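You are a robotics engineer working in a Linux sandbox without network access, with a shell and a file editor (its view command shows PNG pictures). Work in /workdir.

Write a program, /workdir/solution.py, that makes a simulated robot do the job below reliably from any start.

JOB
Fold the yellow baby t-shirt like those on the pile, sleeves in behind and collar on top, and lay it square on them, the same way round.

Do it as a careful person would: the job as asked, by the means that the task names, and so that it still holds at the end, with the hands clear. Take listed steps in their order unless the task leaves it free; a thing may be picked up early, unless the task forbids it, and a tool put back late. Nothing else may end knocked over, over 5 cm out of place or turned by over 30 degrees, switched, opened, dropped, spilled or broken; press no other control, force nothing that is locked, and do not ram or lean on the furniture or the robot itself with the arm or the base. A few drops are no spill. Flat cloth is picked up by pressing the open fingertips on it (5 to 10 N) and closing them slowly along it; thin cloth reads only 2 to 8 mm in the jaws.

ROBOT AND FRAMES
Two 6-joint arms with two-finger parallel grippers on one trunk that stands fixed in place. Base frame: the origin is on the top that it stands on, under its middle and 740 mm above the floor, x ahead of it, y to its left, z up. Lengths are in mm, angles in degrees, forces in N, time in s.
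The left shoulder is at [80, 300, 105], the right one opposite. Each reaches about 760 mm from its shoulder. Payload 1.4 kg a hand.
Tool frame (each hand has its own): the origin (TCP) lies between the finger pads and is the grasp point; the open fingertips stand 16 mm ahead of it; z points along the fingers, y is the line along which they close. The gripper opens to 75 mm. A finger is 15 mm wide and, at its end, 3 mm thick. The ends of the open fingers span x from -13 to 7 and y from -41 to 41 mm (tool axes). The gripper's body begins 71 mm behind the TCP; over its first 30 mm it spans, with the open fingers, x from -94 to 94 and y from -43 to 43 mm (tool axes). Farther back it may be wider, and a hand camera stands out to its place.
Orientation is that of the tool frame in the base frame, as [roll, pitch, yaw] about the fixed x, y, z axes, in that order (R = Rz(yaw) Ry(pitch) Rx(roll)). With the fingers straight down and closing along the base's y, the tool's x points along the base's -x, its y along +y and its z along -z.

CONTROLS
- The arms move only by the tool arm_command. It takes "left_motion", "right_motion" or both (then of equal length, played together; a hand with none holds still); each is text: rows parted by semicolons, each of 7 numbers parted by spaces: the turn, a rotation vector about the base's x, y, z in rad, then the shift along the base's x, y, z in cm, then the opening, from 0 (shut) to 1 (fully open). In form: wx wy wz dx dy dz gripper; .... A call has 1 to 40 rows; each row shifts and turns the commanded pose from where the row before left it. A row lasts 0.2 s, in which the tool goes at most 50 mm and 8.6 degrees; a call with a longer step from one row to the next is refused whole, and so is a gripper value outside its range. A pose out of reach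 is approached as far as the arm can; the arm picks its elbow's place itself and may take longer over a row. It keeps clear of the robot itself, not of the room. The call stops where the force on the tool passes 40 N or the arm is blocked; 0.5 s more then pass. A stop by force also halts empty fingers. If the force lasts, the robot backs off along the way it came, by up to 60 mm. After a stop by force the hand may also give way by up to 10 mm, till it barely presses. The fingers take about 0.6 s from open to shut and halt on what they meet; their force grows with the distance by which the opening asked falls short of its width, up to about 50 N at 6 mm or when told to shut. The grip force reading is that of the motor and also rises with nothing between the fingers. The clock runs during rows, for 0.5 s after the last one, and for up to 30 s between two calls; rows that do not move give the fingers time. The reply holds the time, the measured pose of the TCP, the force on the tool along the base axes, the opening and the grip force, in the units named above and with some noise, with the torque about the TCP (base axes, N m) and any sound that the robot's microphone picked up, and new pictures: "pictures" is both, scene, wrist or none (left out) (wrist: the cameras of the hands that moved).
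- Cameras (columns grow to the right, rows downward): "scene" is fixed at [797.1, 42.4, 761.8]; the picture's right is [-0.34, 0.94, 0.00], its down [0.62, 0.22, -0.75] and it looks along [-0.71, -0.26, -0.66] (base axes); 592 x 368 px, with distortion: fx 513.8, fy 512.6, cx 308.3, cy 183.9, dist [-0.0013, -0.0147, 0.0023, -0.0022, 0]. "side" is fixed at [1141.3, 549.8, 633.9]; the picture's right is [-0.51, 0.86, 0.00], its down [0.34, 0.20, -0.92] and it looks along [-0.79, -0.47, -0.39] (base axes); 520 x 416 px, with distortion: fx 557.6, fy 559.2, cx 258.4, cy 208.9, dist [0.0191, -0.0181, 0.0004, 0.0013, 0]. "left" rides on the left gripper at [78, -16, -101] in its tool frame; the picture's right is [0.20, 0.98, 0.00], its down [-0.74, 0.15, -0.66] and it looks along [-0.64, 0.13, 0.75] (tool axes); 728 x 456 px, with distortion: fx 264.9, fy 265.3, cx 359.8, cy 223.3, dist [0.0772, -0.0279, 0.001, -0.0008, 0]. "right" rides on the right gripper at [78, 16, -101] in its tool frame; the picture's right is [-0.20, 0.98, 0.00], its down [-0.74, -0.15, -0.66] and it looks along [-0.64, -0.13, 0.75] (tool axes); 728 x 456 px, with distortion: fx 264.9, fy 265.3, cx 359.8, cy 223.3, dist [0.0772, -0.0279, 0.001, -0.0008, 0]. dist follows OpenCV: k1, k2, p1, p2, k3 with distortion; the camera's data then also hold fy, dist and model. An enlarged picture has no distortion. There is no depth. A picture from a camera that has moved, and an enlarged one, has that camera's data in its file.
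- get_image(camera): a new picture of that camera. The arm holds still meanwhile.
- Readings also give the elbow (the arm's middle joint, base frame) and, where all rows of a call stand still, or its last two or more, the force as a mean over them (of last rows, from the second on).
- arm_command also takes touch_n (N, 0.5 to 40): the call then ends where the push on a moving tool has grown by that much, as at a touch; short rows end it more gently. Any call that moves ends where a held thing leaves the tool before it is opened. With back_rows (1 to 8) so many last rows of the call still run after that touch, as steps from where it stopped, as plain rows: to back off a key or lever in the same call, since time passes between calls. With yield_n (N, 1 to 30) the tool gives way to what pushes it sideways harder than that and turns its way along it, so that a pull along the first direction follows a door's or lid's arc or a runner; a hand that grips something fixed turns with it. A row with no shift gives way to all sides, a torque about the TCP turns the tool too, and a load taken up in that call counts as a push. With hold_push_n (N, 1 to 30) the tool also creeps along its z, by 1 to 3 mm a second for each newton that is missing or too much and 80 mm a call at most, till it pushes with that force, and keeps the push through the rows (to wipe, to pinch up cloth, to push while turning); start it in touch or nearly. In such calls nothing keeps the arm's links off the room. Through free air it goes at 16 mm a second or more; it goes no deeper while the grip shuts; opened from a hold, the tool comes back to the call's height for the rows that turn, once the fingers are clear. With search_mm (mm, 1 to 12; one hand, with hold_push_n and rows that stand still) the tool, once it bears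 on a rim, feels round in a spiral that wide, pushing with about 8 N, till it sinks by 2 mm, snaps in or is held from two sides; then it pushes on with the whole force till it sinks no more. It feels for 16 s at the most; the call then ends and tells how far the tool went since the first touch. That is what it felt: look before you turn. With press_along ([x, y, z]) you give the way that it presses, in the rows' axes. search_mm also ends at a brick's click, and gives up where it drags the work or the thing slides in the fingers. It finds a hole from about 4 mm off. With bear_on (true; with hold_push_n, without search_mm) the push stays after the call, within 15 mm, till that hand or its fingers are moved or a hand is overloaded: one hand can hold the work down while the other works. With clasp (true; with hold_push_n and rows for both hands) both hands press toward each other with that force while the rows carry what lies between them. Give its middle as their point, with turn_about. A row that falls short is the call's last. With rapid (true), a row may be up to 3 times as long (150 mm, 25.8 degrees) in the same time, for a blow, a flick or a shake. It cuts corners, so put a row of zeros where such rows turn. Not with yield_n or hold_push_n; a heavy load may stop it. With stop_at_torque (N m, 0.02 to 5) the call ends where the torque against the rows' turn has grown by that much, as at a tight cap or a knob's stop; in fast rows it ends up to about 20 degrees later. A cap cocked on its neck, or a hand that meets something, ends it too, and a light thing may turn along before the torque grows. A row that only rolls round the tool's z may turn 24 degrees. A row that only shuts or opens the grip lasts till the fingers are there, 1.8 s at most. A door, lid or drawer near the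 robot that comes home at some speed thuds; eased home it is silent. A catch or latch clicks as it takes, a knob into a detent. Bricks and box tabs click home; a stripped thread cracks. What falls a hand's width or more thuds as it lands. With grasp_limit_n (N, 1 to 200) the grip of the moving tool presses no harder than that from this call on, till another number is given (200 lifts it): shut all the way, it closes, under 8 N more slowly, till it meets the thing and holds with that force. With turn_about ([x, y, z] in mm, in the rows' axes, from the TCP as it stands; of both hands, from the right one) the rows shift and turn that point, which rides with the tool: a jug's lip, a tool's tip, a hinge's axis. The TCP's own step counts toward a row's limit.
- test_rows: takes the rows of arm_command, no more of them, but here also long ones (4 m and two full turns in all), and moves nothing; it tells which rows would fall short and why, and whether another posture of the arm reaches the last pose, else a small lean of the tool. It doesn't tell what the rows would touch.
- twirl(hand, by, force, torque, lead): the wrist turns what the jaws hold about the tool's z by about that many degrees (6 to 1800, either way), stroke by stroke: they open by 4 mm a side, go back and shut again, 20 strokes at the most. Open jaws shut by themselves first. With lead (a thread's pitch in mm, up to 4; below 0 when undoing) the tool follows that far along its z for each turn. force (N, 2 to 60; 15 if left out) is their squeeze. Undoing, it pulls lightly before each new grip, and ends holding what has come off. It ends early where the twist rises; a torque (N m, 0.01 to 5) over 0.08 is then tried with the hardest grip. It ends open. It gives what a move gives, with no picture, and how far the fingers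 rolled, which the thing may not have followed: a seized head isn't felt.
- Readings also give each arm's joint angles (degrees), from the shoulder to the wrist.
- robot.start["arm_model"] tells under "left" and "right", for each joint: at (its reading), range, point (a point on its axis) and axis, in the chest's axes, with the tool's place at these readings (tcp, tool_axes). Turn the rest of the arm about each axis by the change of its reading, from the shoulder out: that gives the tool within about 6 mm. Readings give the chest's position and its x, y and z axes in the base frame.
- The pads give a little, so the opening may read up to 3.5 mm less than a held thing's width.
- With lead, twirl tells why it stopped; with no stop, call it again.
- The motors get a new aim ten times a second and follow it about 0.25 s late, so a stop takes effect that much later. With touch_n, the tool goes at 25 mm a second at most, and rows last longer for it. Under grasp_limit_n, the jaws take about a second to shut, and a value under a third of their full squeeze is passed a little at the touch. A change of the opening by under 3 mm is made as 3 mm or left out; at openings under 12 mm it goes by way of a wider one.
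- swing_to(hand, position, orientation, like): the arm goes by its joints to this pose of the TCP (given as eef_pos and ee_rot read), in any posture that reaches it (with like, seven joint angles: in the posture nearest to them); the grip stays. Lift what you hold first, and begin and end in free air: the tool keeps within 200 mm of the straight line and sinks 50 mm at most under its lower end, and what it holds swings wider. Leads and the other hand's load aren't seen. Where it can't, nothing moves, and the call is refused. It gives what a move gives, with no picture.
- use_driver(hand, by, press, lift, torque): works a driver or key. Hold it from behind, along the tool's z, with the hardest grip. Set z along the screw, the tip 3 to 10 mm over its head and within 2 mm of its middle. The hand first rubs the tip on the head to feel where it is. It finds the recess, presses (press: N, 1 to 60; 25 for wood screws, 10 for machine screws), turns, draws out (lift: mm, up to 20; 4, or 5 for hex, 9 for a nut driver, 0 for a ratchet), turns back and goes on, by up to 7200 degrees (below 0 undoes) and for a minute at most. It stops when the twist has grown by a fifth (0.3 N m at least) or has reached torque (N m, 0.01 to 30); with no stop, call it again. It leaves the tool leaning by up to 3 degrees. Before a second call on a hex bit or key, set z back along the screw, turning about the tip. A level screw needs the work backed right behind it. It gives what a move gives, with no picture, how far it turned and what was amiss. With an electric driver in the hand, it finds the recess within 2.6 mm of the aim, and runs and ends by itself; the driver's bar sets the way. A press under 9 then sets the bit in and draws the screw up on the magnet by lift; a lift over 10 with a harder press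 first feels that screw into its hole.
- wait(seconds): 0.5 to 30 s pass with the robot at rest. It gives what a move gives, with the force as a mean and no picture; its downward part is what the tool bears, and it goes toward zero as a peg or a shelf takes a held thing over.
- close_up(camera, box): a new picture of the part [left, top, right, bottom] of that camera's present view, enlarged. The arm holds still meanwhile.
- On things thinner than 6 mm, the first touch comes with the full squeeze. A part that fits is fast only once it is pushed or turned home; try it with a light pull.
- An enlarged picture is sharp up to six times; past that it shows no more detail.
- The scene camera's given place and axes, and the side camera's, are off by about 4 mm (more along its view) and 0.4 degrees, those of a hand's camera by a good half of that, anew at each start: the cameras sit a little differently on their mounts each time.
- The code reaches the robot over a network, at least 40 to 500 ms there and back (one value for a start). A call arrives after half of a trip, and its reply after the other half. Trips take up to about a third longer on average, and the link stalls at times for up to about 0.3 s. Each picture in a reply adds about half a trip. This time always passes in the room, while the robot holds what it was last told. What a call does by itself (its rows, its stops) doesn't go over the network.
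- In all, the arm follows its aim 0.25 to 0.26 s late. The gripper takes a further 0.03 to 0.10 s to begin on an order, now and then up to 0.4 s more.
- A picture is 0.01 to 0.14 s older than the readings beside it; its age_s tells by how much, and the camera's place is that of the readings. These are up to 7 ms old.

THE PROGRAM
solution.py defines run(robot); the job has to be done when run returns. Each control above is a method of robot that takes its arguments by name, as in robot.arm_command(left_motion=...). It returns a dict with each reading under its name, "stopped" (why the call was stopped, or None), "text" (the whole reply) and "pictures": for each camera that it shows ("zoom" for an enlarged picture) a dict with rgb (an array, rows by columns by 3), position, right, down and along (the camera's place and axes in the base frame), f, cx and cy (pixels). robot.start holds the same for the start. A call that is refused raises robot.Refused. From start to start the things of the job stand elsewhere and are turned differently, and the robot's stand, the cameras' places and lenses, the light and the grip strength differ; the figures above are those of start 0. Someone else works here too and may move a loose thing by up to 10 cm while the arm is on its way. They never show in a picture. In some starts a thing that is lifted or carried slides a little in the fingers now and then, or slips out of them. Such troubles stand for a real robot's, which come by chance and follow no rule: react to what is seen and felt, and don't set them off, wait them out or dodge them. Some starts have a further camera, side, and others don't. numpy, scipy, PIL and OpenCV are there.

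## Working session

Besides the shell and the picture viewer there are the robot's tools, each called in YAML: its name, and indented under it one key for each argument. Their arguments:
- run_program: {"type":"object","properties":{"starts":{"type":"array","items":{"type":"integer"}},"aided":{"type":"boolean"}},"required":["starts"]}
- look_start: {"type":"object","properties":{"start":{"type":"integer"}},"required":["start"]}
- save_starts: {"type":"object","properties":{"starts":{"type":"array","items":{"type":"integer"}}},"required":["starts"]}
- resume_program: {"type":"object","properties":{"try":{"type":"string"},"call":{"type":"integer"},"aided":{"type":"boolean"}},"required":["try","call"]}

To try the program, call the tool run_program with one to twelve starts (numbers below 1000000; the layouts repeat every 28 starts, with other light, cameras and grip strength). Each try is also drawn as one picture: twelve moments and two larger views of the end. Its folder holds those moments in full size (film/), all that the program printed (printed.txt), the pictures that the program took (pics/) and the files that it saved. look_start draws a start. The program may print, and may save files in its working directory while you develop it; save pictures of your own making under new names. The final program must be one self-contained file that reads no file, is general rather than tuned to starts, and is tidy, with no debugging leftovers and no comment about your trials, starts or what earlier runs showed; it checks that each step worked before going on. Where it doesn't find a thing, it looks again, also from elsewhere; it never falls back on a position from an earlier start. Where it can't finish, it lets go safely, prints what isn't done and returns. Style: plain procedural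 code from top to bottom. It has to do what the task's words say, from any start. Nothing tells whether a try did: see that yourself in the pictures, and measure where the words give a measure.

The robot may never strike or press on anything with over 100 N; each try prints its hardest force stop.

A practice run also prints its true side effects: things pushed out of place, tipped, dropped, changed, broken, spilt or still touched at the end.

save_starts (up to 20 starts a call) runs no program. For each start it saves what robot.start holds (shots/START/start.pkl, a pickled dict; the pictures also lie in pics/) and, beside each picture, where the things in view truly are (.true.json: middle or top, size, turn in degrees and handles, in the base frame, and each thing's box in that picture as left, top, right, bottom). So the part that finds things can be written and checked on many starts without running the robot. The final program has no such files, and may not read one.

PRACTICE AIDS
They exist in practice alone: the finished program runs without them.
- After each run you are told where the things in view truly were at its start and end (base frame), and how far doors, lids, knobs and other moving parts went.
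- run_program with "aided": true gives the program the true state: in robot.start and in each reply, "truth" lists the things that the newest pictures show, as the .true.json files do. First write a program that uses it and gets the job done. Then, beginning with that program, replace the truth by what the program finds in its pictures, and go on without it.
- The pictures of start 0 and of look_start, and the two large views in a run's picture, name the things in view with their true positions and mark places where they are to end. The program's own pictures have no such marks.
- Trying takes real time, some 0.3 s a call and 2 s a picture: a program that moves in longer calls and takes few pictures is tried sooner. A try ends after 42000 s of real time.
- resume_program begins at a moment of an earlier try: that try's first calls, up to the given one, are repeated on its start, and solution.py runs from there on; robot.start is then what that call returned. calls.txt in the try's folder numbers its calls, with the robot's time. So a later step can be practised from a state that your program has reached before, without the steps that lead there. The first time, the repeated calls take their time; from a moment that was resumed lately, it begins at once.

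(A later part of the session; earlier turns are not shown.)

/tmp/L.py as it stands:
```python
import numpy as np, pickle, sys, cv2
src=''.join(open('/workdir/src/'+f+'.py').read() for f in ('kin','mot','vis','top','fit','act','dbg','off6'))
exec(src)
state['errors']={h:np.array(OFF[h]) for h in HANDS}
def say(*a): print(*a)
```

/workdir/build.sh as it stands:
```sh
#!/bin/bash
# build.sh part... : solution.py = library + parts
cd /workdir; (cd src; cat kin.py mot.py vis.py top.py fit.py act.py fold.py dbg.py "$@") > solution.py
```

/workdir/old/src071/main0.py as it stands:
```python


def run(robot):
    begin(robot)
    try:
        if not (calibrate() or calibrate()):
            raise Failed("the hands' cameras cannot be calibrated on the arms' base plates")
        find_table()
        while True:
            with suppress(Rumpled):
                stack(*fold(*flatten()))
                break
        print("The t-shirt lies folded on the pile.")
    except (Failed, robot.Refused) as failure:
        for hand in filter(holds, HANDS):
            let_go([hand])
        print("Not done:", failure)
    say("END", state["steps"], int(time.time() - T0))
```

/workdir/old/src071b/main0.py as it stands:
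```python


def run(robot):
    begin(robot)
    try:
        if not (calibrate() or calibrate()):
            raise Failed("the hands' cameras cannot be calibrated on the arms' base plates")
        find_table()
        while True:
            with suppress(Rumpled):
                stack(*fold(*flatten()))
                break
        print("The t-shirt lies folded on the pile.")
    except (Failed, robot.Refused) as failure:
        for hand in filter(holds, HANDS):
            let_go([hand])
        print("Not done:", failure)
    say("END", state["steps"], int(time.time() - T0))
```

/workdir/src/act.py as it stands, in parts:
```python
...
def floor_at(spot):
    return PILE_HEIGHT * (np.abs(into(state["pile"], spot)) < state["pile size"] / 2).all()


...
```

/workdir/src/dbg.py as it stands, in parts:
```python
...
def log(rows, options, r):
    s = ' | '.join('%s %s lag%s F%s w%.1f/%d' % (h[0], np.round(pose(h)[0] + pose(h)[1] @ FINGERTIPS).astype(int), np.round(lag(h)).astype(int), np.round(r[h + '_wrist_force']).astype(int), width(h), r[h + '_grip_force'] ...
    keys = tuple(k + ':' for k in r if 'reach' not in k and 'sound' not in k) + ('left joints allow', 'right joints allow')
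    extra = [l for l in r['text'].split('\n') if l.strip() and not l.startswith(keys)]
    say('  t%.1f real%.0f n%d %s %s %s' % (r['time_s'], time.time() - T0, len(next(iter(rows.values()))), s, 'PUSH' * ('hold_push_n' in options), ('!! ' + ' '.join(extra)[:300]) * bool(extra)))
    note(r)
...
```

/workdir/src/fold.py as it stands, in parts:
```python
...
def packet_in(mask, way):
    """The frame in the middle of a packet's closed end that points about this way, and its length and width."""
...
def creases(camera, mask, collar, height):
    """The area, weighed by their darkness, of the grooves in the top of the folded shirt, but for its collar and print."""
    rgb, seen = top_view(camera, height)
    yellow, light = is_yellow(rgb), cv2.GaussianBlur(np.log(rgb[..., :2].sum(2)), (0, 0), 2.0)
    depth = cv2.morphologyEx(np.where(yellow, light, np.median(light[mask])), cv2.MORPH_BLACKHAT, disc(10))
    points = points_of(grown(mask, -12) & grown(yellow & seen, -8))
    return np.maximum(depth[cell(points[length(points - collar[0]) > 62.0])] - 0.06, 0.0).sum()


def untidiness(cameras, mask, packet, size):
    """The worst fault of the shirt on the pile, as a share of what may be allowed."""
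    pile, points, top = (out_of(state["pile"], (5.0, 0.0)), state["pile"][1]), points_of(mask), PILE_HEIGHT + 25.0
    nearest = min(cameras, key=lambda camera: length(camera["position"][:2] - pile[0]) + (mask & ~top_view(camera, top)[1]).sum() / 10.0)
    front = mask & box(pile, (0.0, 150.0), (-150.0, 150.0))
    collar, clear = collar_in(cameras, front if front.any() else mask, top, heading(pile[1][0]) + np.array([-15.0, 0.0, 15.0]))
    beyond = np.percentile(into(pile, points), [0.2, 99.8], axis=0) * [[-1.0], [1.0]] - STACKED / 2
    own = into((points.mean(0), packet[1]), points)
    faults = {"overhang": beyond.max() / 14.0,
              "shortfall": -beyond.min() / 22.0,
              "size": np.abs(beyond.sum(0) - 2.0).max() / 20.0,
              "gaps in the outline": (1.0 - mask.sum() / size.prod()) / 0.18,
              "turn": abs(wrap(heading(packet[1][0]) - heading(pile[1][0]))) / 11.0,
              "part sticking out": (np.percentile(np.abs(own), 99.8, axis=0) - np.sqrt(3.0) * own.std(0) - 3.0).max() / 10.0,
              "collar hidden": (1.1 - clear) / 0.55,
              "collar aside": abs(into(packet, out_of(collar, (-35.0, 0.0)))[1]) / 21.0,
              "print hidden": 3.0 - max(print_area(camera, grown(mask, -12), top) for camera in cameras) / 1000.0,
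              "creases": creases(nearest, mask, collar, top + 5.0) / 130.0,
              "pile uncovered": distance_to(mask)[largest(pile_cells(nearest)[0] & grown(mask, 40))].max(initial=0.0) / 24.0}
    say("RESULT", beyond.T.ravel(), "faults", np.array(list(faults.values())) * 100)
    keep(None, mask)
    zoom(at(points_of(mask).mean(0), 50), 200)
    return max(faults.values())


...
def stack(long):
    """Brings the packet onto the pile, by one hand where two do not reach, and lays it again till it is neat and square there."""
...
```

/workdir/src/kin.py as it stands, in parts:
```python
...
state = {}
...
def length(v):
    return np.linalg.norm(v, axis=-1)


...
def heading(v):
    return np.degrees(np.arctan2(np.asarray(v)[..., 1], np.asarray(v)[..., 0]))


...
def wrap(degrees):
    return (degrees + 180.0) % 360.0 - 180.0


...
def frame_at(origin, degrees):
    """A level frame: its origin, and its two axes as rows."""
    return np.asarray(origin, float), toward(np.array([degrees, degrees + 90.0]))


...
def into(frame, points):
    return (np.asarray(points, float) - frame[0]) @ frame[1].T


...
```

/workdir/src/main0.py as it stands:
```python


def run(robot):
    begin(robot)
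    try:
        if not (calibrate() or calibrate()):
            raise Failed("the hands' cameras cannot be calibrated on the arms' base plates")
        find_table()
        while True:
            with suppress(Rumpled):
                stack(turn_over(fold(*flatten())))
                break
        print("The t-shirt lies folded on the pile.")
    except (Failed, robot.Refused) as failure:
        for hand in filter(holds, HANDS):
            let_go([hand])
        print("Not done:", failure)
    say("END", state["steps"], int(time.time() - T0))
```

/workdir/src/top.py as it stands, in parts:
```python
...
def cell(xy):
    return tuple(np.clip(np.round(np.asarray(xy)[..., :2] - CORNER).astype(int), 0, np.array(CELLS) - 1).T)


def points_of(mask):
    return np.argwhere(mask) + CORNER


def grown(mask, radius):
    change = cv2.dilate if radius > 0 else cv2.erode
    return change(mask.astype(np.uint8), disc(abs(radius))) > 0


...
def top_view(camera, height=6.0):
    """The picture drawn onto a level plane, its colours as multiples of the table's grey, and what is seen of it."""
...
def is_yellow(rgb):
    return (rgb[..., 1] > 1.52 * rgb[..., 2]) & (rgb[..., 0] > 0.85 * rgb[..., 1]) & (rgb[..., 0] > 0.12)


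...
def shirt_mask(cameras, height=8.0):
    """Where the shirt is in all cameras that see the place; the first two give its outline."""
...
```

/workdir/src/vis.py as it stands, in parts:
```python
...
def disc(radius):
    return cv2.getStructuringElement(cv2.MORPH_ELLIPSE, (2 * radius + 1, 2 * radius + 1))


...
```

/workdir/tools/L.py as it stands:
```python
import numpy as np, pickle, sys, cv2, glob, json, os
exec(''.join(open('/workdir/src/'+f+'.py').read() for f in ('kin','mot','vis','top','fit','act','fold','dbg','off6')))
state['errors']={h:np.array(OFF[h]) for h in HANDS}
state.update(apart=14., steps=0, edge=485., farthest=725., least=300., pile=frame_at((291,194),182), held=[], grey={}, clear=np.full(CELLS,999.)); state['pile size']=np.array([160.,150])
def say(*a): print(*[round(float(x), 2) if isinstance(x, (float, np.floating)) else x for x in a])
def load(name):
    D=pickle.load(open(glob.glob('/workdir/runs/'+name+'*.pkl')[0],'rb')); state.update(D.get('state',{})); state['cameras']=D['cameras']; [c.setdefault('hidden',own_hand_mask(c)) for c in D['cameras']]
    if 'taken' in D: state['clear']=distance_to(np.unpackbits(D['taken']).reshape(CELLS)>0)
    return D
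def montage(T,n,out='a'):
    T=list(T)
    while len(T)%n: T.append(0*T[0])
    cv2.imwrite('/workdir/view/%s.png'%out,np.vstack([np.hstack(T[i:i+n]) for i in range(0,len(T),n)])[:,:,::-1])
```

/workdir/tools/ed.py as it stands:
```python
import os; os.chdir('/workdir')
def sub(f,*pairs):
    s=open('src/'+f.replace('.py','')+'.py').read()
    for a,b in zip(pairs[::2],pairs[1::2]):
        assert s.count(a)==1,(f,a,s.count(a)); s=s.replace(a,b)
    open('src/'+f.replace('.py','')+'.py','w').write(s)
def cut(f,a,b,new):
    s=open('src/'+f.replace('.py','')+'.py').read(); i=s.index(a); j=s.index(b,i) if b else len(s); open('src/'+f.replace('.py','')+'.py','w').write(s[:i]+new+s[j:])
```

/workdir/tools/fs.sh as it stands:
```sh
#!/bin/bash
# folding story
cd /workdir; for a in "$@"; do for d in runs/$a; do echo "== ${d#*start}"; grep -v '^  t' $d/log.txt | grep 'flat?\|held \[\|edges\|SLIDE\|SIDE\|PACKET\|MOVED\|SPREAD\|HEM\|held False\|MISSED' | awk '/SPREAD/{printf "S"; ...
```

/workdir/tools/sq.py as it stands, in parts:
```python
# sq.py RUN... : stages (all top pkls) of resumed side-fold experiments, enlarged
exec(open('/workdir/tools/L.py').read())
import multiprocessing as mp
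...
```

View /workdir/view/a.png

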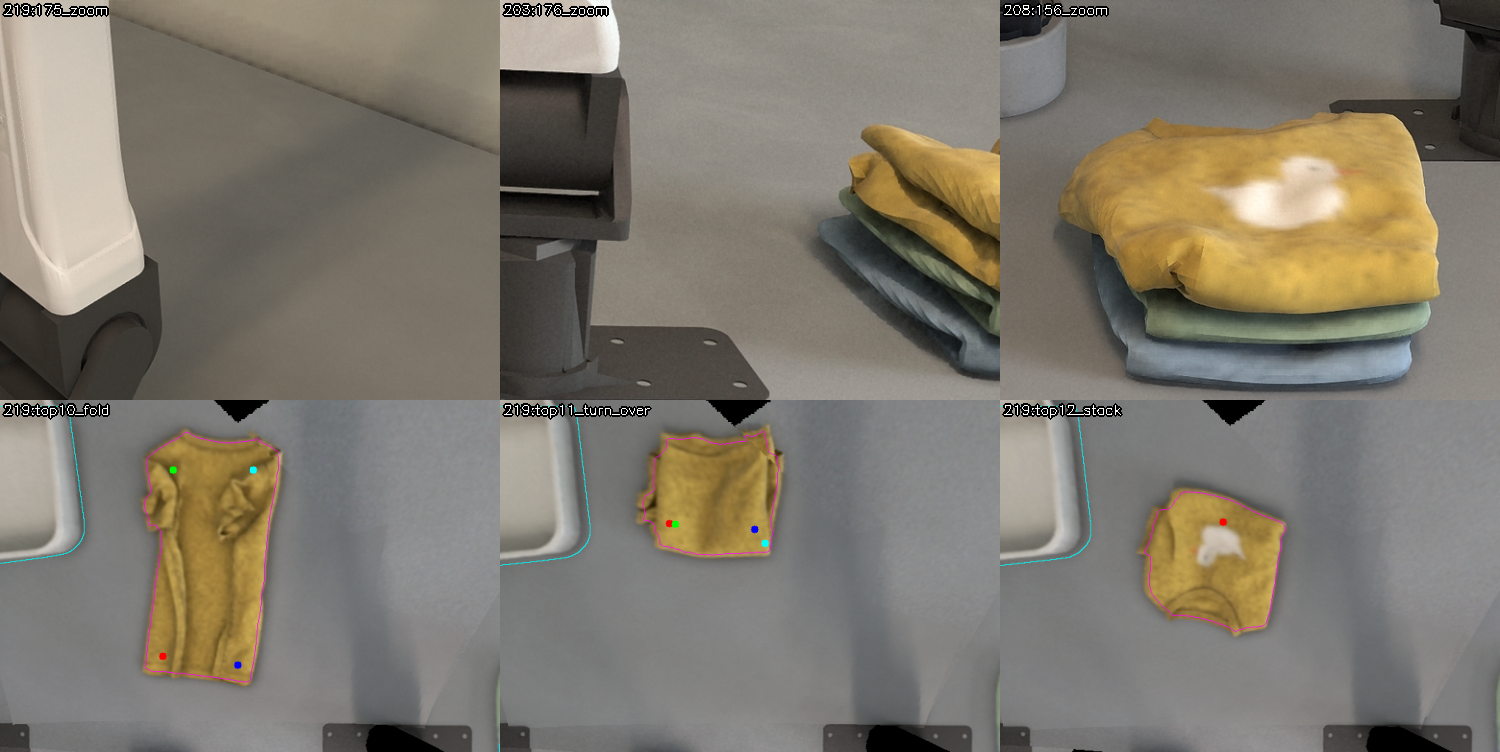

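```bash
cd /workdir; cat > /tmp/x.py <<'EOF'
exec(open('/workdir/tools/L.py').read())
import multiprocessing as mp
keep=zoom=say=lambda *a:None
got={}
old=creases
def creases(camera,mask,collar,height):
    rgb, seen = top_view(camera, height)
    yellow, light = is_yellow(rgb), cv2.GaussianBlur(np.log(rgb[..., :2].sum(2)), (0, 0), 2.0)
    points = points_of(grown(mask, -12) & grown(yellow & seen, -8)); c=cell(points[length(points - collar[0]) > 62.0])
    g=np.hypot(*np.gradient(light))[c]
    depth = cv2.morphologyEx(np.where(yellow, light, np.median(light[mask])), cv2.MORPH_BLACKHAT, disc(20))[c]
    got['v']=[old(camera,mask,collar,height),np.maximum(g-.02,0).sum()*10,np.maximum(depth-.1,0).sum()]
    q=cell(points_of(mask).mean(0)); H=100
    got['im']=np.ascontiguousarray(np.pad(np.clip(rgb*140,0,255).astype(np.uint8),((H,H),(H,H),(0,0)))[q[0]:q[0]+2*H,q[1]:q[1]+2*H][::-1,::-1])
    return got['v'][0]
def job(f):
    D=load(f[14:-4]); m=shirt_mask(D['cameras'],58.); mid=points_of(m).mean(0)
    if not floor_at(mid): return
    packet,size=packet_in(m,heading(state['pile'][1][0])); untidiness(D['cameras'],m,packet,size)
    im=got['im']; cv2.putText(im,'%s %d %d %d'%(f.split('start')[1][:3],*got['v']),(3,12),0,0.45,(255,0,0),1); return got['v'],im
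T=[t for t in mp.Pool(2).map(job,sorted(glob.glob('/workdir/runs/07[012]*/top*end.pkl'))) if t]
montage([t[1] for t in sorted(T,key=lambda t:-t[0][1])],9)
EOF
python3 /tmp/x.py
```

```text
(no output)
```

View /workdir/view/a.png

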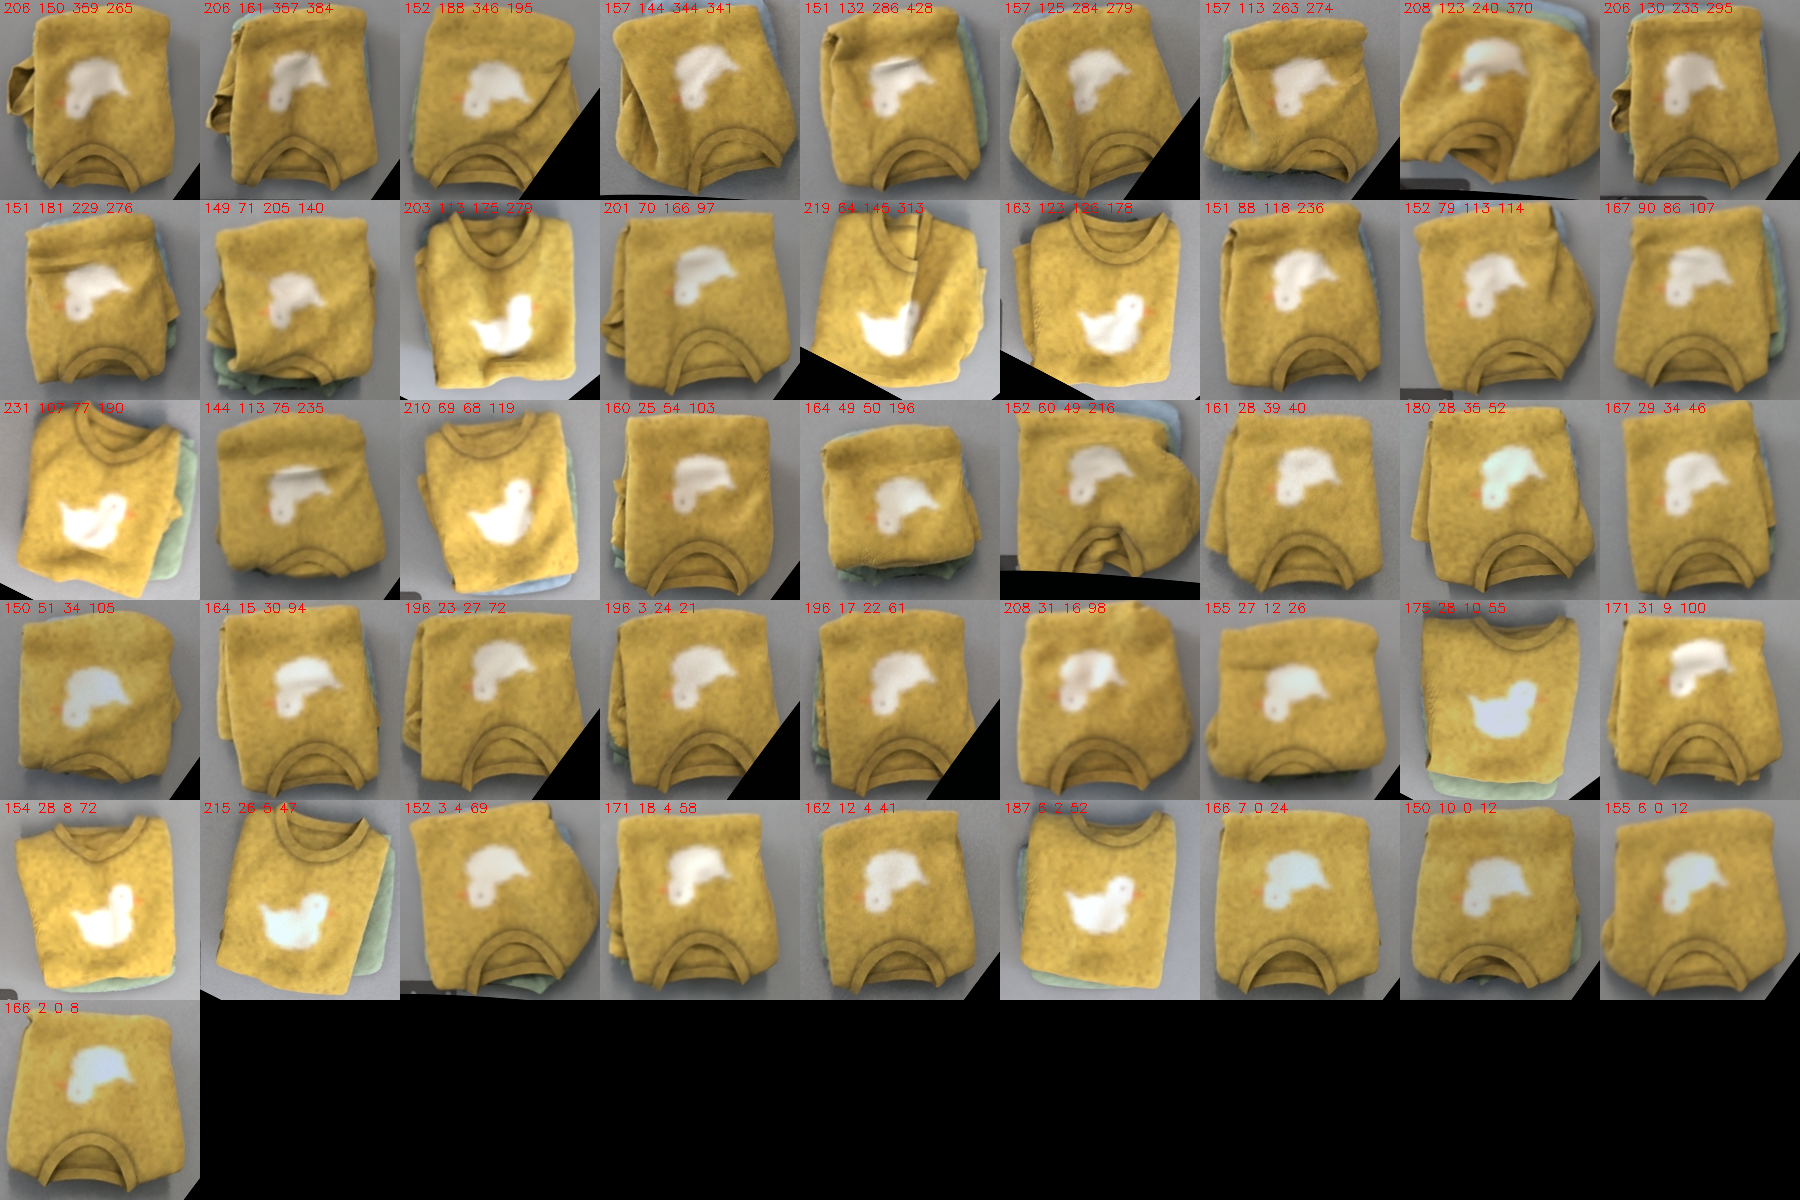

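```bash
cd /workdir; python3 - <<'EOF'
exec(open('/workdir/tools/ed.py').read())
sub('fold','''"""The area, weighed by their darkness, of the grooves in the top of the folded shirt, but for its collar and print."""''','''"""How much of the folded shirt's top, but for its collar and print, is in shaded grooves or on their edges."""''',
'cv2.MORPH_BLACKHAT, disc(10))','cv2.MORPH_BLACKHAT, disc(20))\n    marks = np.maximum(depth - 0.1, 0.0) + np.maximum(10.0 * np.hypot(*np.gradient(light)) - 0.2, 0.0)',
'return np.maximum(depth[cell(points[length(points - collar[0]) > 62.0])] - 0.06, 0.0).sum()','return marks[cell(points[length(points - collar[0]) > 62.0])].sum()',
'top + 5.0) / 130.0','top + 5.0) / 370.0')
EOF
cat > /tmp/x.py <<'EOF'
exec(open('/workdir/tools/L.py').read())
import multiprocessing as mp
keep=zoom=say=lambda *a:None
def job(f):
    D=load(f[14:-4]); P=D['plan']
    if len(P['jobs'])<2: return
    S=np.array([j['spot'] for j in sorted(P['jobs'].values(),key=lambda j:j['number'])]); m=shirt_mask(D['cameras'],18.+floor_at(S[0]))
    fr=frame_at(S.mean(0),heading(S[1]-S[0])-90); pk,size=packet_in(m,heading(fr[1][0]))
    e=np.percentile(into(fr,points_of(m)),[.2,99.8],axis=0)
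    G=[g for g in sorted(glob.glob(os.path.dirname(f)+'/top*.pkl')) if g>f and not g.endswith('pile.pkl')]
    if not G or not G[0].endswith('end.pkl'): return
    D=load(G[0][14:-4]); m=shirt_mask(D['cameras'],58.); pk2,size2=packet_in(m,heading(state['pile'][1][0])); e2=np.percentile(into(state['pile'],points_of(m)),[.2,99.8],axis=0)
    return f[14:-4],int(floor_at(S[0])),np.array([e[:,1].mean(),e2[:,1].mean(),wrap(heading(pk[1][0])-heading(fr[1][0])),wrap(heading(pk2[1][0])-heading(state['pile'][1][0])),e2[:,0].mean()-5,*size,*size2,heading(state['pile'][1][0])])
for t in mp.Pool(2).map(job,sorted(glob.glob('/workdir/runs/07[12]*/top*stack.pkl'))):
    if t: print(*t)
EOF
python3 /tmp/x.py
```

```text
071_start161/top12_stack 0 [   6.   -4.    8.    2.    6.  170.  155.  174.  177. -179.]
071_start162/top12_stack 0 [   2.    4.    2.    0.    3.  172.  145.  170.  154. -174.]
071_start166/top10_stack 0 [  11.    3.    3.   -1.    2.  178.  162.  174.  162. -179.]
071_start166/top12_stack 40 [   6.   -4.    0.   -5.    0.  174.  162.  168.  174. -179.]
071_start167/top09_stack 0 [  12.    2.    1.   -1.   -4.  178.  158.  182.  151. -173.]
071_start167/top11_stack 40 [  -2.  -18.   -2.   -7.    8.  182.  151.  179.  165. -173.]
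071_start171/top10_stack 0 [  -3.    6.    4.    0.    7.  169.  166.  166.  166. -178.]
071_start171/top12_stack 40 [   5.   -1.    2.   -4.    7.  166.  166.  162.  176. -178.]
071_start180/top11_stack 0 [   6.    9.    8.    4.   -2.  181.  158.  174.  178. -179.]
072_start196/top13_stack 0 [  2.   9.   6.   8.   3. 177. 158. 175. 158. 180.]
072_start196/top16_stack 40 [  7.  12.   6.   8.   3. 175. 158. 170. 169. 180.]
072_start196/top19_stack 40 [  1.   6.   3.   4.   9. 170. 169. 168. 178. 180.]
072_start201/top10_stack 0 [  -3.   -2.    7.    5.    2.  177.  181.  173.  187. -179.]
072_start206/top11_stack 0 [  -7.   -9.    4.    3.   -4.  181.  163.  178.  165. -179.]
072_start206/top14_stack 40 [ -14.   -2.   -0.    6.    6.  178.  165.  172.  164. -179.]
072_start206/top17_stack 40 [  -7.   -5.    2.    6.    2.  172.  164.  173.  167. -179.]
072_start208/top11_stack 0 [  12.   11.    4.    3.   -5.  180.  167.  180.  174. -180.]
072_start208/top14_stack 40 [  0.   6.   0.  -8.   6. 180. 174. 167. 219. 175.]
```

```bash
cd /workdir; ./build.sh main0.py; python3 -m pyflakes solution.py 2>/dev/null | head; python3 -c "
import ast;ast.parse(open('solution.py').read())"; grep -n "pile_has_moved" solution.py; cat tools/mock.py | head -5; cp -r src old/src075
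```

```text
"""Kinematic stand-in for the robot, to catch code errors and bad poses."""
import sys, pickle, os, runpy, numpy as np, cv2
sys.path.insert(0,'/workdir/tools'); sys.path.insert(0,'/workdir/src')
import kin, cam as C
from scipy.spatial.transform import Rotation as Rot
```

run_program:
  starts: [239,240,241,242,243,244,245,246,247,248,249,250]
  aided: true

```text
start 239: the program ran to its end; ended at 579 s after 182 calls; force stops 0; side effects: none; picture: runs/076_start239/film.png
truly, at the start (base frame, mm): baby t-shirt middle [315.0, -203.0, 28.0], its own corners (two of the hem, then the upper outer ends) [[344.0, -190.0, 1.0], [321.0, -159.0, 1.0], [254.0, -208.0, 1.0], [399.0, -148.0, 24.0]], the middle of its top edge [357.0, -272.0, 8.0], 25% lying open; folded baby t-shirt middle [287.0, 167.0, 30.0], turned 95.0 degrees; folded baby t-shirt middle [291.0, 165.0, 10.0], turned 92.0 degrees
truly, at the end (base frame, mm): baby t-shirt middle [235.0, -128.0, 9.0], its own corners (two of the hem, then the upper outer ends) [[348.0, -249.0, 4.0], [186.0, -317.0, 6.0], [310.0, -108.0, 5.0], [318.0, -13.0, 8.0]], the middle of its top edge [188.0, 40.0, 20.0], 52% lying open; folded baby t-shirt middle [288.0, 167.0, 30.0], turned 95.0 degrees
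Not done: practice time is up

start 240: the program ran to its end; ended at 322 s after 120 calls; force stops 0; side effects: none; picture: runs/076_start240/film.png
truly, at the start (base frame, mm): baby t-shirt middle [263.0, -129.0, 28.0], its own corners (two of the hem, then the upper outer ends) [[288.0, -110.0, 1.0], [258.0, -85.0, 1.0], [204.0, -147.0, 1.0], [332.0, -57.0, 24.0]], the middle of its top edge [320.0, -187.0, 8.0], 25% lying open; folded baby t-shirt middle [300.0, 190.0, 30.0], turned 89.0 degrees; folded baby t-shirt middle [303.0, 187.0, 10.0], turned 87.0 degrees
truly, at the end (base frame, mm): baby t-shirt middle [302.0, 200.0, 53.0], its own corners (two of the hem, then the upper outer ends) [[232.0, 149.0, 45.0], [236.0, 283.0, 28.0], [250.0, 225.0, 48.0], [286.0, 218.0, 45.0]], the middle of its top edge [208.0, 199.0, 37.0], 31% lying open
The t-shirt lies folded on the pile.

start 241: the program ran to its end; ended at 379 s after 140 calls; force stops 0; side effects: none; picture: runs/076_start241/film.png
truly, at the start (base frame, mm): baby t-shirt middle [277.0, -228.0, 28.0], its own corners (two of the hem, then the upper outer ends) [[294.0, -202.0, 1.0], [259.0, -188.0, 1.0], [228.0, -264.0, 1.0], [319.0, -137.0, 24.0]], the middle of its top edge [350.0, -264.0, 8.0], 25% lying open; folded baby t-shirt middle [270.0, 141.0, 30.0], turned 95.0 degrees; folded baby t-shirt middle [274.0, 139.0, 10.0], turned 92.0 degrees
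truly, at the end (base frame, mm): baby t-shirt middle [277.0, 140.0, 55.0], its own corners (two of the hem, then the upper outer ends) [[224.0, 85.0, 45.0], [214.0, 170.0, 52.0], [246.0, 205.0, 57.0], [256.0, 143.0, 45.0]], the middle of its top edge [179.0, 130.0, 39.0], 27% lying open; folded baby t-shirt middle [270.0, 141.0, 30.0], turned 94.0 degrees
The t-shirt lies folded on the pile.

start 242: the program ran to its end; ended at 561 s after 191 calls; force stops 0; side effects: none; picture: runs/076_start242/film.png
truly, at the start (base frame, mm): baby t-shirt middle [229.0, -177.0, 28.0], its own corners (two of the hem, then the upper outer ends) [[250.0, -154.0, 1.0], [216.0, -136.0, 1.0], [175.0, -207.0, 1.0], [283.0, -93.0, 24.0]], the middle of its top edge [296.0, -223.0, 8.0], 25% lying open; folded baby t-shirt middle [275.0, 144.0, 30.0], turned 87.0 degrees; folded baby t-shirt middle [278.0, 141.0, 10.0], turned 85.0 degrees
truly, at the end (base frame, mm): baby t-shirt middle [329.0, -88.0, 1.0], its own corners (two of the hem, then the upper outer ends) [[182.0, -231.0, 5.0], [365.0, -261.0, 2.0], [496.0, -48.0, -69.0], [204.0, 19.0, 21.0]], the middle of its top edge [366.0, 60.0, 2.0], 84% lying open; folded baby t-shirt middle [255.0, 149.0, 30.0], turned 82.0 degrees
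Not done: practice time is up

start 243: the program ran to its end; ended at 554 s after 190 calls; force stops 0; side effects: none; picture: runs/076_start243/film.png
truly, at the start (base frame, mm): baby t-shirt middle [217.0, -186.0, 28.0], its own corners (two of the hem, then the upper outer ends) [[189.0, -200.0, 1.0], [214.0, -230.0, 1.0], [278.0, -179.0, 1.0], [136.0, -244.0, 24.0]], the middle of its top edge [172.0, -119.0, 8.0], 25% lying open; shallow wash basket middle [394.0, 261.0, 28.0], turned -79.0 degrees; folded baby t-shirt middle [139.0, -537.0, 30.0], turned -86.0 degrees; folded baby t-shirt middle [135.0, -535.0, 10.0], turned -88.0 degrees
truly, at the end (base frame, mm): baby t-shirt middle [220.0, -122.0, 13.0], its own corners (two of the hem, then the upper outer ends) [[168.0, 75.0, 6.0], [258.0, -30.0, 11.0], [297.0, -191.0, 9.0], [205.0, -193.0, 30.0]], the middle of its top edge [225.0, -237.0, 6.0], 41% lying open
Not done: practice time is up

start 244: the program ran to its end; ended at 533 s after 185 calls; force stops 0; side effects: none; picture: runs/076_start244/film.png
truly, at the start (base frame, mm): baby t-shirt middle [263.0, -246.0, 28.0], its own corners (two of the hem, then the upper outer ends) [[289.0, -229.0, 1.0], [262.0, -202.0, 1.0], [203.0, -260.0, 1.0], [338.0, -180.0, 24.0]], the middle of its top edge [315.0, -309.0, 8.0], 25% lying open; folded baby t-shirt middle [302.0, 163.0, 30.0], turned 85.0 degrees; folded baby t-shirt middle [305.0, 160.0, 10.0], turned 83.0 degrees
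truly, at the end (base frame, mm): baby t-shirt middle [266.0, -96.0, 7.0], its own corners (two of the hem, then the upper outer ends) [[374.0, -241.0, 2.0], [224.0, -276.0, 4.0], [283.0, -21.0, 19.0], [396.0, 4.0, 6.0]], the middle of its top edge [193.0, 31.0, 2.0], 69% lying open; folded baby t-shirt middle [286.0, 173.0, 30.0], turned 77.0 degrees
Not done: practice time is up

start 245: the program ran to its end; ended at 369 s after 135 calls; force stops 0; side effects: none; picture: runs/076_start245/film.png
truly, at the start (base frame, mm): baby t-shirt middle [288.0, -178.0, 28.0], its own corners (two of the hem, then the upper outer ends) [[306.0, -153.0, 1.0], [271.0, -138.0, 1.0], [237.0, -214.0, 1.0], [333.0, -89.0, 24.0]], the middle of its top edge [359.0, -218.0, 8.0], 25% lying open; folded baby t-shirt middle [306.0, 208.0, 30.0], turned 90.0 degrees; folded baby t-shirt middle [310.0, 206.0, 10.0], turned 88.0 degrees
truly, at the end (base frame, mm): baby t-shirt middle [309.0, 205.0, 52.0], its own corners (two of the hem, then the upper outer ends) [[237.0, 130.0, 43.0], [250.0, 261.0, 48.0], [266.0, 191.0, 48.0], [289.0, 147.0, 52.0]], the middle of its top edge [213.0, 206.0, 39.0], 33% lying open
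The t-shirt lies folded on the pile.

start 246: the program ran to its end; ended at 595 s after 195 calls; force stops 0; side effects: none; picture: runs/076_start246/film.png
truly, at the start (base frame, mm): baby t-shirt middle [273.0, -189.0, 28.0], its own corners (two of the hem, then the upper outer ends) [[303.0, -181.0, 1.0], [285.0, -147.0, 1.0], [212.0, -185.0, 1.0], [364.0, -148.0, 24.0]], the middle of its top edge [305.0, -264.0, 8.0], 25% lying open; folded baby t-shirt middle [279.0, 180.0, 30.0], turned 96.0 degrees; folded baby t-shirt middle [283.0, 177.0, 10.0], turned 93.0 degrees
truly, at the end (base frame, mm): baby t-shirt middle [247.0, -154.0, 7.0], its own corners (two of the hem, then the upper outer ends) [[375.0, -25.0, 2.0], [381.0, -266.0, 11.0], [244.0, -347.0, 2.0], [204.0, 43.0, 8.0]], the middle of its top edge [287.0, -141.0, 7.0], 65% lying open; folded baby t-shirt middle [279.0, 180.0, 30.0], turned 96.0 degrees
Not done: practice time is up

start 247: the program ran to its end; ended at 602 s after 191 calls; force stops 0; side effects: none; picture: runs/076_start247/film.png
truly, at the start (base frame, mm): baby t-shirt middle [191.0, -113.0, 28.0], its own corners (two of the hem, then the upper outer ends) [[165.0, -131.0, 1.0], [194.0, -156.0, 1.0], [250.0, -96.0, 1.0], [119.0, -182.0, 24.0]], the middle of its top edge [137.0, -52.0, 8.0], 25% lying open; shallow wash basket middle [423.0, 254.0, 28.0], turned -84.0 degrees
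truly, at the end (base frame, mm): baby t-shirt middle [261.0, -115.0, 6.0], its own corners (two of the hem, then the upper outer ends) [[172.0, -314.0, 10.0], [326.0, -139.0, 10.0], [188.0, 87.0, 28.0], [418.0, -211.0, 11.0]], the middle of its top edge [349.0, -15.0, 5.0], 68% lying open
Not done: practice time is up

start 248: the program ran to its end; ended at 331 s after 121 calls; force stops 0; side effects: none; picture: runs/076_start248/film.png
truly, at the start (base frame, mm): baby t-shirt middle [302.0, -123.0, 28.0], its own corners (two of the hem, then the upper outer ends) [[323.0, -100.0, 1.0], [290.0, -81.0, 1.0], [247.0, -152.0, 1.0], [358.0, -40.0, 24.0]], the middle of its top edge [368.0, -171.0, 8.0], 25% lying open; folded baby t-shirt middle [276.0, 258.0, 30.0], turned 96.0 degrees; folded baby t-shirt middle [280.0, 256.0, 10.0], turned 93.0 degrees
truly, at the end (base frame, mm): baby t-shirt middle [279.0, 263.0, 53.0], its own corners (two of the hem, then the upper outer ends) [[235.0, 224.0, 47.0], [219.0, 310.0, 45.0], [217.0, 290.0, 46.0], [228.0, 239.0, 44.0]], the middle of its top edge [186.0, 238.0, 36.0], 30% lying open
The t-shirt lies folded on the pile.

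start 249: the program ran to its end; ended at 477 s after 160 calls; force stops 0; side effects: none; picture: runs/076_start249/film.png
truly, at the start (base frame, mm): baby t-shirt middle [209.0, -160.0, 28.0], its own corners (two of the hem, then the upper outer ends) [[239.0, -153.0, 1.0], [222.0, -119.0, 1.0], [148.0, -154.0, 1.0], [302.0, -122.0, 24.0]], the middle of its top edge [238.0, -236.0, 8.0], 25% lying open; folded baby t-shirt middle [237.0, 199.0, 30.0], turned 90.0 degrees; folded baby t-shirt middle [241.0, 196.0, 10.0], turned 88.0 degrees
truly, at the end (base frame, mm): baby t-shirt middle [246.0, 202.0, 54.0], its own corners (two of the hem, then the upper outer ends) [[190.0, 122.0, 45.0], [195.0, 235.0, 50.0], [175.0, 279.0, 43.0], [226.0, 223.0, 54.0]], the middle of its top edge [146.0, 190.0, 40.0], 31% lying open
The t-shirt lies folded on the pile.

start 250: the program ran to its end; ended at 543 s after 201 calls; force stops 0; side effects: none; picture: runs/076_start250/film.png
truly, at the start (base frame, mm): baby t-shirt middle [232.0, -226.0, 28.0], its own corners (two of the hem, then the upper outer ends) [[259.0, -211.0, 1.0], [234.0, -182.0, 1.0], [171.0, -236.0, 1.0], [311.0, -164.0, 24.0]], the middle of its top edge [280.0, -291.0, 8.0], 25% lying open; folded baby t-shirt middle [328.0, 161.0, 30.0], turned 92.0 degrees; folded baby t-shirt middle [331.0, 159.0, 10.0], turned 89.0 degrees
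truly, at the end (base frame, mm): baby t-shirt middle [333.0, -63.0, 19.0], its own corners (two of the hem, then the upper outer ends) [[399.0, -154.0, 2.0], [289.0, -120.0, 9.0], [315.0, -51.0, 5.0], [307.0, -175.0, 1.0]], the middle of its top edge [253.0, -45.0, 16.0], 30% lying open; folded baby t-shirt middle [294.0, 151.0, 30.0], turned 103.0 degrees
Not done: practice time is up
```

```bash
cd /workdir; tools/fs.sh '076*' | cut -c1-1500; python3 tools/ac.py '076*'
```

```text
== 239
SMright;SSSU sl [149 198]; e[165 -117] 3.8 neck;H sl [199 178]; e[179 -112] -2.2 neck;SLIDE; e[170 -168] 6.6 [125 126 127 127 170 202 150] [124 125 125 125 175 157 140] 1.86;SIDE 1.0 [rs]; h[81 80 77 78]; e[169 -164] 6.4 [104 98 96 88 85 83 79] [123 125 125 125 172 159 138] 0.63;SIDE 1.0 [rb]; e[164 -168] 7.6 [69 76 79 82 81 79 77] [123 124 125 125 173 161 142] 1.59;SLIDE; e[171 -24] -3.7 [73 81 86 87 86 84 82] [124 125 124 125 168 195 157] 5.51;RIGHT; h[63 63 64 63]; e[166 -33] -1.8 [74 80 85 87 85 83 78] [76 70 69 68 69 69 71] 1.21;PACKET [337 -38] 2.15 [165 155] 0.91;PACKET [396 -69] 171.78 [172 161] 0.92;PACKET [365 169] -176.29 [170 183] 0.92;SMOVED;SSS
== 240
SSH sl [183 171]; e[311 22] -89.5 neck;H sl [193 176]; e[173 -105] 4.9 neck;SLIDE; e[163 -128] 3.8 [126 121 128 129 135 202 159] [123 123 124 125 169 175 161] 2.97;LEFT; h[62 60 59 63]; e[155 -128] 5.1 [66 67 67 65 64 61 56] [122 123 124 124 168 179 168] 2.06;SLIDE; e[171 -30] -1.4 [73 74 74 71 68 64 56] [122 123 123 125 169 197 165] 3.85;RIGHT; h[65 66 67 67]; e[166 -45] 0.2 [73 74 74 71 67 63 53] [62 61 60 62 64 69 71] 0.88;PACKET [332 -38] -5.3 [159 141] 0.95;PACKET [378 -69] 168.06 [170 162] 0.87;PACKET [377 196] -179.23 [169 164] 0.94;
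== 241
S hFalse;SSSSH sl [150 164]; e[311 10] -89.5 neck;H sl [155 175]; e[169 -134] 1.5 neck;LEFT; h[50 75 77 71]; e[167 -133] 1.3 [67 62 60 59 55 53 51] [123 122 123 124 129 167 165] 1.27;SLIDE; e[171 -29] -4.4 [69 66 65 62 59 58 54] [123 122 122 124 170 199 171] 6.18;RIGHT; h[70 70 70 68]; e[165 -39] -2.7 [69 66 65 62 58 58 51] [70 64 66 71 72 74 74] 1.16;PACKET [323 -52] -4.78 [168 136] 0.94;PACKET [393 -85] 171.62 [177 146] 0.92;PACKET [354 151] -169.39 [177 142] 0.96;
== 242
SSH sl [148 154]; e[310 13] -89.9 neck;H sl [170 163]; e[154 -132] 2.2 neck;SLIDE; e[140 -154] 2.4 [127 126 129 130 145 182 175] [126 124 125 125 165 154 144] 5.29;LEFT; h[74 74 73 70]; e[137 -153] 3.3 [68 71 75 76 75 76 74] [126 124 124 125 164 157 148] 1.84;SLIDE; e[142 -33] -3.8 [72 78 80 81 81 81 79] [125 125 125 125 171 193 156] 5.8;RIGHT; h[56 56 61 65]; e[138 -44] -1.6 [71 78 81 82 82 81 78] [69 67 66 63 60 57 67] 1.17;PACKET [299 -42] -1.86 [169 148] 0.93;PACKET [395 -90] 170.13 [179 155] 0.9;PACKET [362 149] -173.95 [178 161] 0.93;MOVED;PACKET [362 149] -173.73 [178 161] 0.93;PACKET [336 151] 177.42 [170 177] 0.9;SSUSS
== 243
SSSU sl [176 147]; e[161 -94] -0.0 neck;LEFT; h[56 55 58 58]; e[156 -94] -0.2 [65 67 70 69 67 66 66] [122 120 120 118 115 138 144] 1.4;SLIDE; e[174 -24] -6.2 [70 78 80 80 81 82 84] [123 121 121 117 115 131 140] 7.34;RIGHT; h[66 63 62 70]; e[171 -28] -5.3 [70 78 80 80 79 81 81] [74 75 74 73 73 74 76] 1.83;PACKET [336 -46] -2.79 [159 165] 0.93;PACKET [391 -64] 175.78 [179 169] 0.9; hFalse;PACKET [62 -533] -1.21 [178 166] 0.91;SSS hFalse;SSMright;Mright;Mright;SSMright;
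== 244
SMright;Mright;Mright;SSH sl [164 151]; e[310 21] -89.6 neck;H sl [166 182]; e[162 -141] 4.7 neck;LEFT; h[59 59 60 61]; e[157 -140] 4.8 [65 65 65 65 63 61 61] [126 125 125 126 168 169 152] 2.25;SLIDE; e[160 -29] -2.3 [71 71 71 69 67 64 63] [125 125 125 126 173 200 160] 5.29;RIGHT; h[67 67 68 67]; e[153 -44] 1.0 [71 71 70 70 67 63 60] [66 68 70 72 72 77 81] 0.73;PACKET [314 -48] 0.34 [163 142] 0.95;PACKET [389 -64] 174.7 [172 152] 0.92;PACKET [394 161] -176.79 [178 159] 0.93;PACKET [372 160] 164.94 [173 182] 0.86;SSSHMleft;Mleft;Mleft;
== 245
SMright;SSSH sl [165 163]; e[308 30] -88.9 neck;H sl [166 154]; e[175 -81] 2.4 neck;LEFT; h[60 65 74 77]; e[166 -91] 5.4 [71 72 74 77 78 74 73] [127 126 127 127 146 157 147] 1.94;SLIDE; e[174 -25] -1.3 [77 79 81 82 81 81 85] [126 126 127 127 170 173 150] 5.07;RIGHT; h[58 58 62 63]; e[168 -40] 2.3 [77 79 81 82 80 78 78] [64 60 58 59 62 65 71] 1.36;PACKET [325 -33] 5.14 [167 144] 0.96;PACKET [391 -71] 165.92 [178 165] 0.92;PACKET [388 201] 177.39 [176 179] 0.91;
== 246
SMright;SSSSSSSHUHSSUSSUS
== 247
SSSSSU sl [197 191]; e[177 -94] 1.7 neck;H sl [158 182]; e[178 -96] 2.0 neck;SLIDE; e[185 -87] 2.9 [126 129 130 132 148 161 149] [124 123 124 123 157 185 135] 3.54;LEFT; h[56 58 59 62]; e[175 -91] 5.0 [67 66 64 61 61 60 60] [125 124 123 123 154 190 144] 2.73;SLIDE; e[181 -44] 5.0 [70 70 67 64 65 64 62] [125 123 123 123 164 197 155] 3.57;RIGHT; h[65 65 63 60]; e[179 -54] 6.0 [70 69 68 64 64 62 60] [70 70 72 72 71 71 69] 0.72;PACKET [346 -41] 5.68 [154 142] 0.94;PACKET [400 -66] 174.95 [169 136] 0.92; hFalse;PACKET [18 -500] -11.23 [172 143] 0.96;SSSS
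== 248
SSH sl [159 168]; e[310 28] -88.5 neck;H sl [171 162]; e[175 -26] 0.4 neck;LEFT; h[61 61 63 62]; e[168 -26] 0.4 [67 66 67 68 68 67 68] [121 122 123 124 128 156 148] 2.56;RIGHT; h[69 75 80 74]; e[165 -30] 0.5 [68 67 67 69 70 68 71] [75 74 74 69 65 63 61] 1.76;PACKET [321 -33] 5.53 [173 142] 0.93;PACKET [395 -66] 171.73 [185 145] 0.94;PACKET [359 263] -174.53 [164 156] 0.91;PACKET [357 272] -171.47 [178 169] 0.89;
== 249
SSSUSSHH sl [151 193]; e[140 -90] 5.8 neck;SLIDE; e[128 -72] -0.0 [121 115 119 122 121 136 143] [124 125 125 126 167 196 149] 4.27;LEFT; h[71 69 69 71]; e[126 -71] 0.5 [66 67 68 68 68 75 76] [124 125 125 126 166 196 152] 1.0;SLIDE; e[131 -41] 4.5 [69 70 71 71 70 79 79] [124 125 125 126 167 195 153] 2.19;RIGHT;Mleft right; h[72 72 70 67]; e[131 -48] 4.3 [69 70 71 71 70 77 78] [68 68 69 73 73 71 69] 0.72;PACKET [292 -42] 10.02 [164 147] 0.9;PACKET [365 -64] 173.67 [184 158] 0.88;PACKET [327 200] -177.02 [180 167] 0.9;
== 250
SMright;SSSSH sl [167 150]; e[308 24] -89.2 neck;HH sl [147 155]; e[176 -129] 1.9 neck;SLIDE; e[174 -117] -0.7 [124 124 124 125 136 140 131] [126 123 126 127 148 155 142] 1.4;LEFT; h[62 70 72 70]; e[171 -115] -1.3 [65 67 67 66 66 64 65] [126 123 126 127 138 154 144] 2.12;SLIDE; e[182 -38] 5.2 [67 68 68 66 66 65 62] [125 123 125 128 172 203 156] 5.63;RIGHT; h[73 71 68 65]; e[180 -54] 7.3 [67 67 67 66 67 65 63] [66 69 70 75 74 73 69] 0.64;PACKET [332 -39] 8.45 [173 145] 0.93;PACKET [390 -61] 175.66 [188 161] 0.92;PACKET [416 160] -176.26 [187 166] 0.9;PACKET [395 169] -171.22 [181 169] 0.86;PACKET [388 176] -171.48 [172 173] 0.87;S
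17
```

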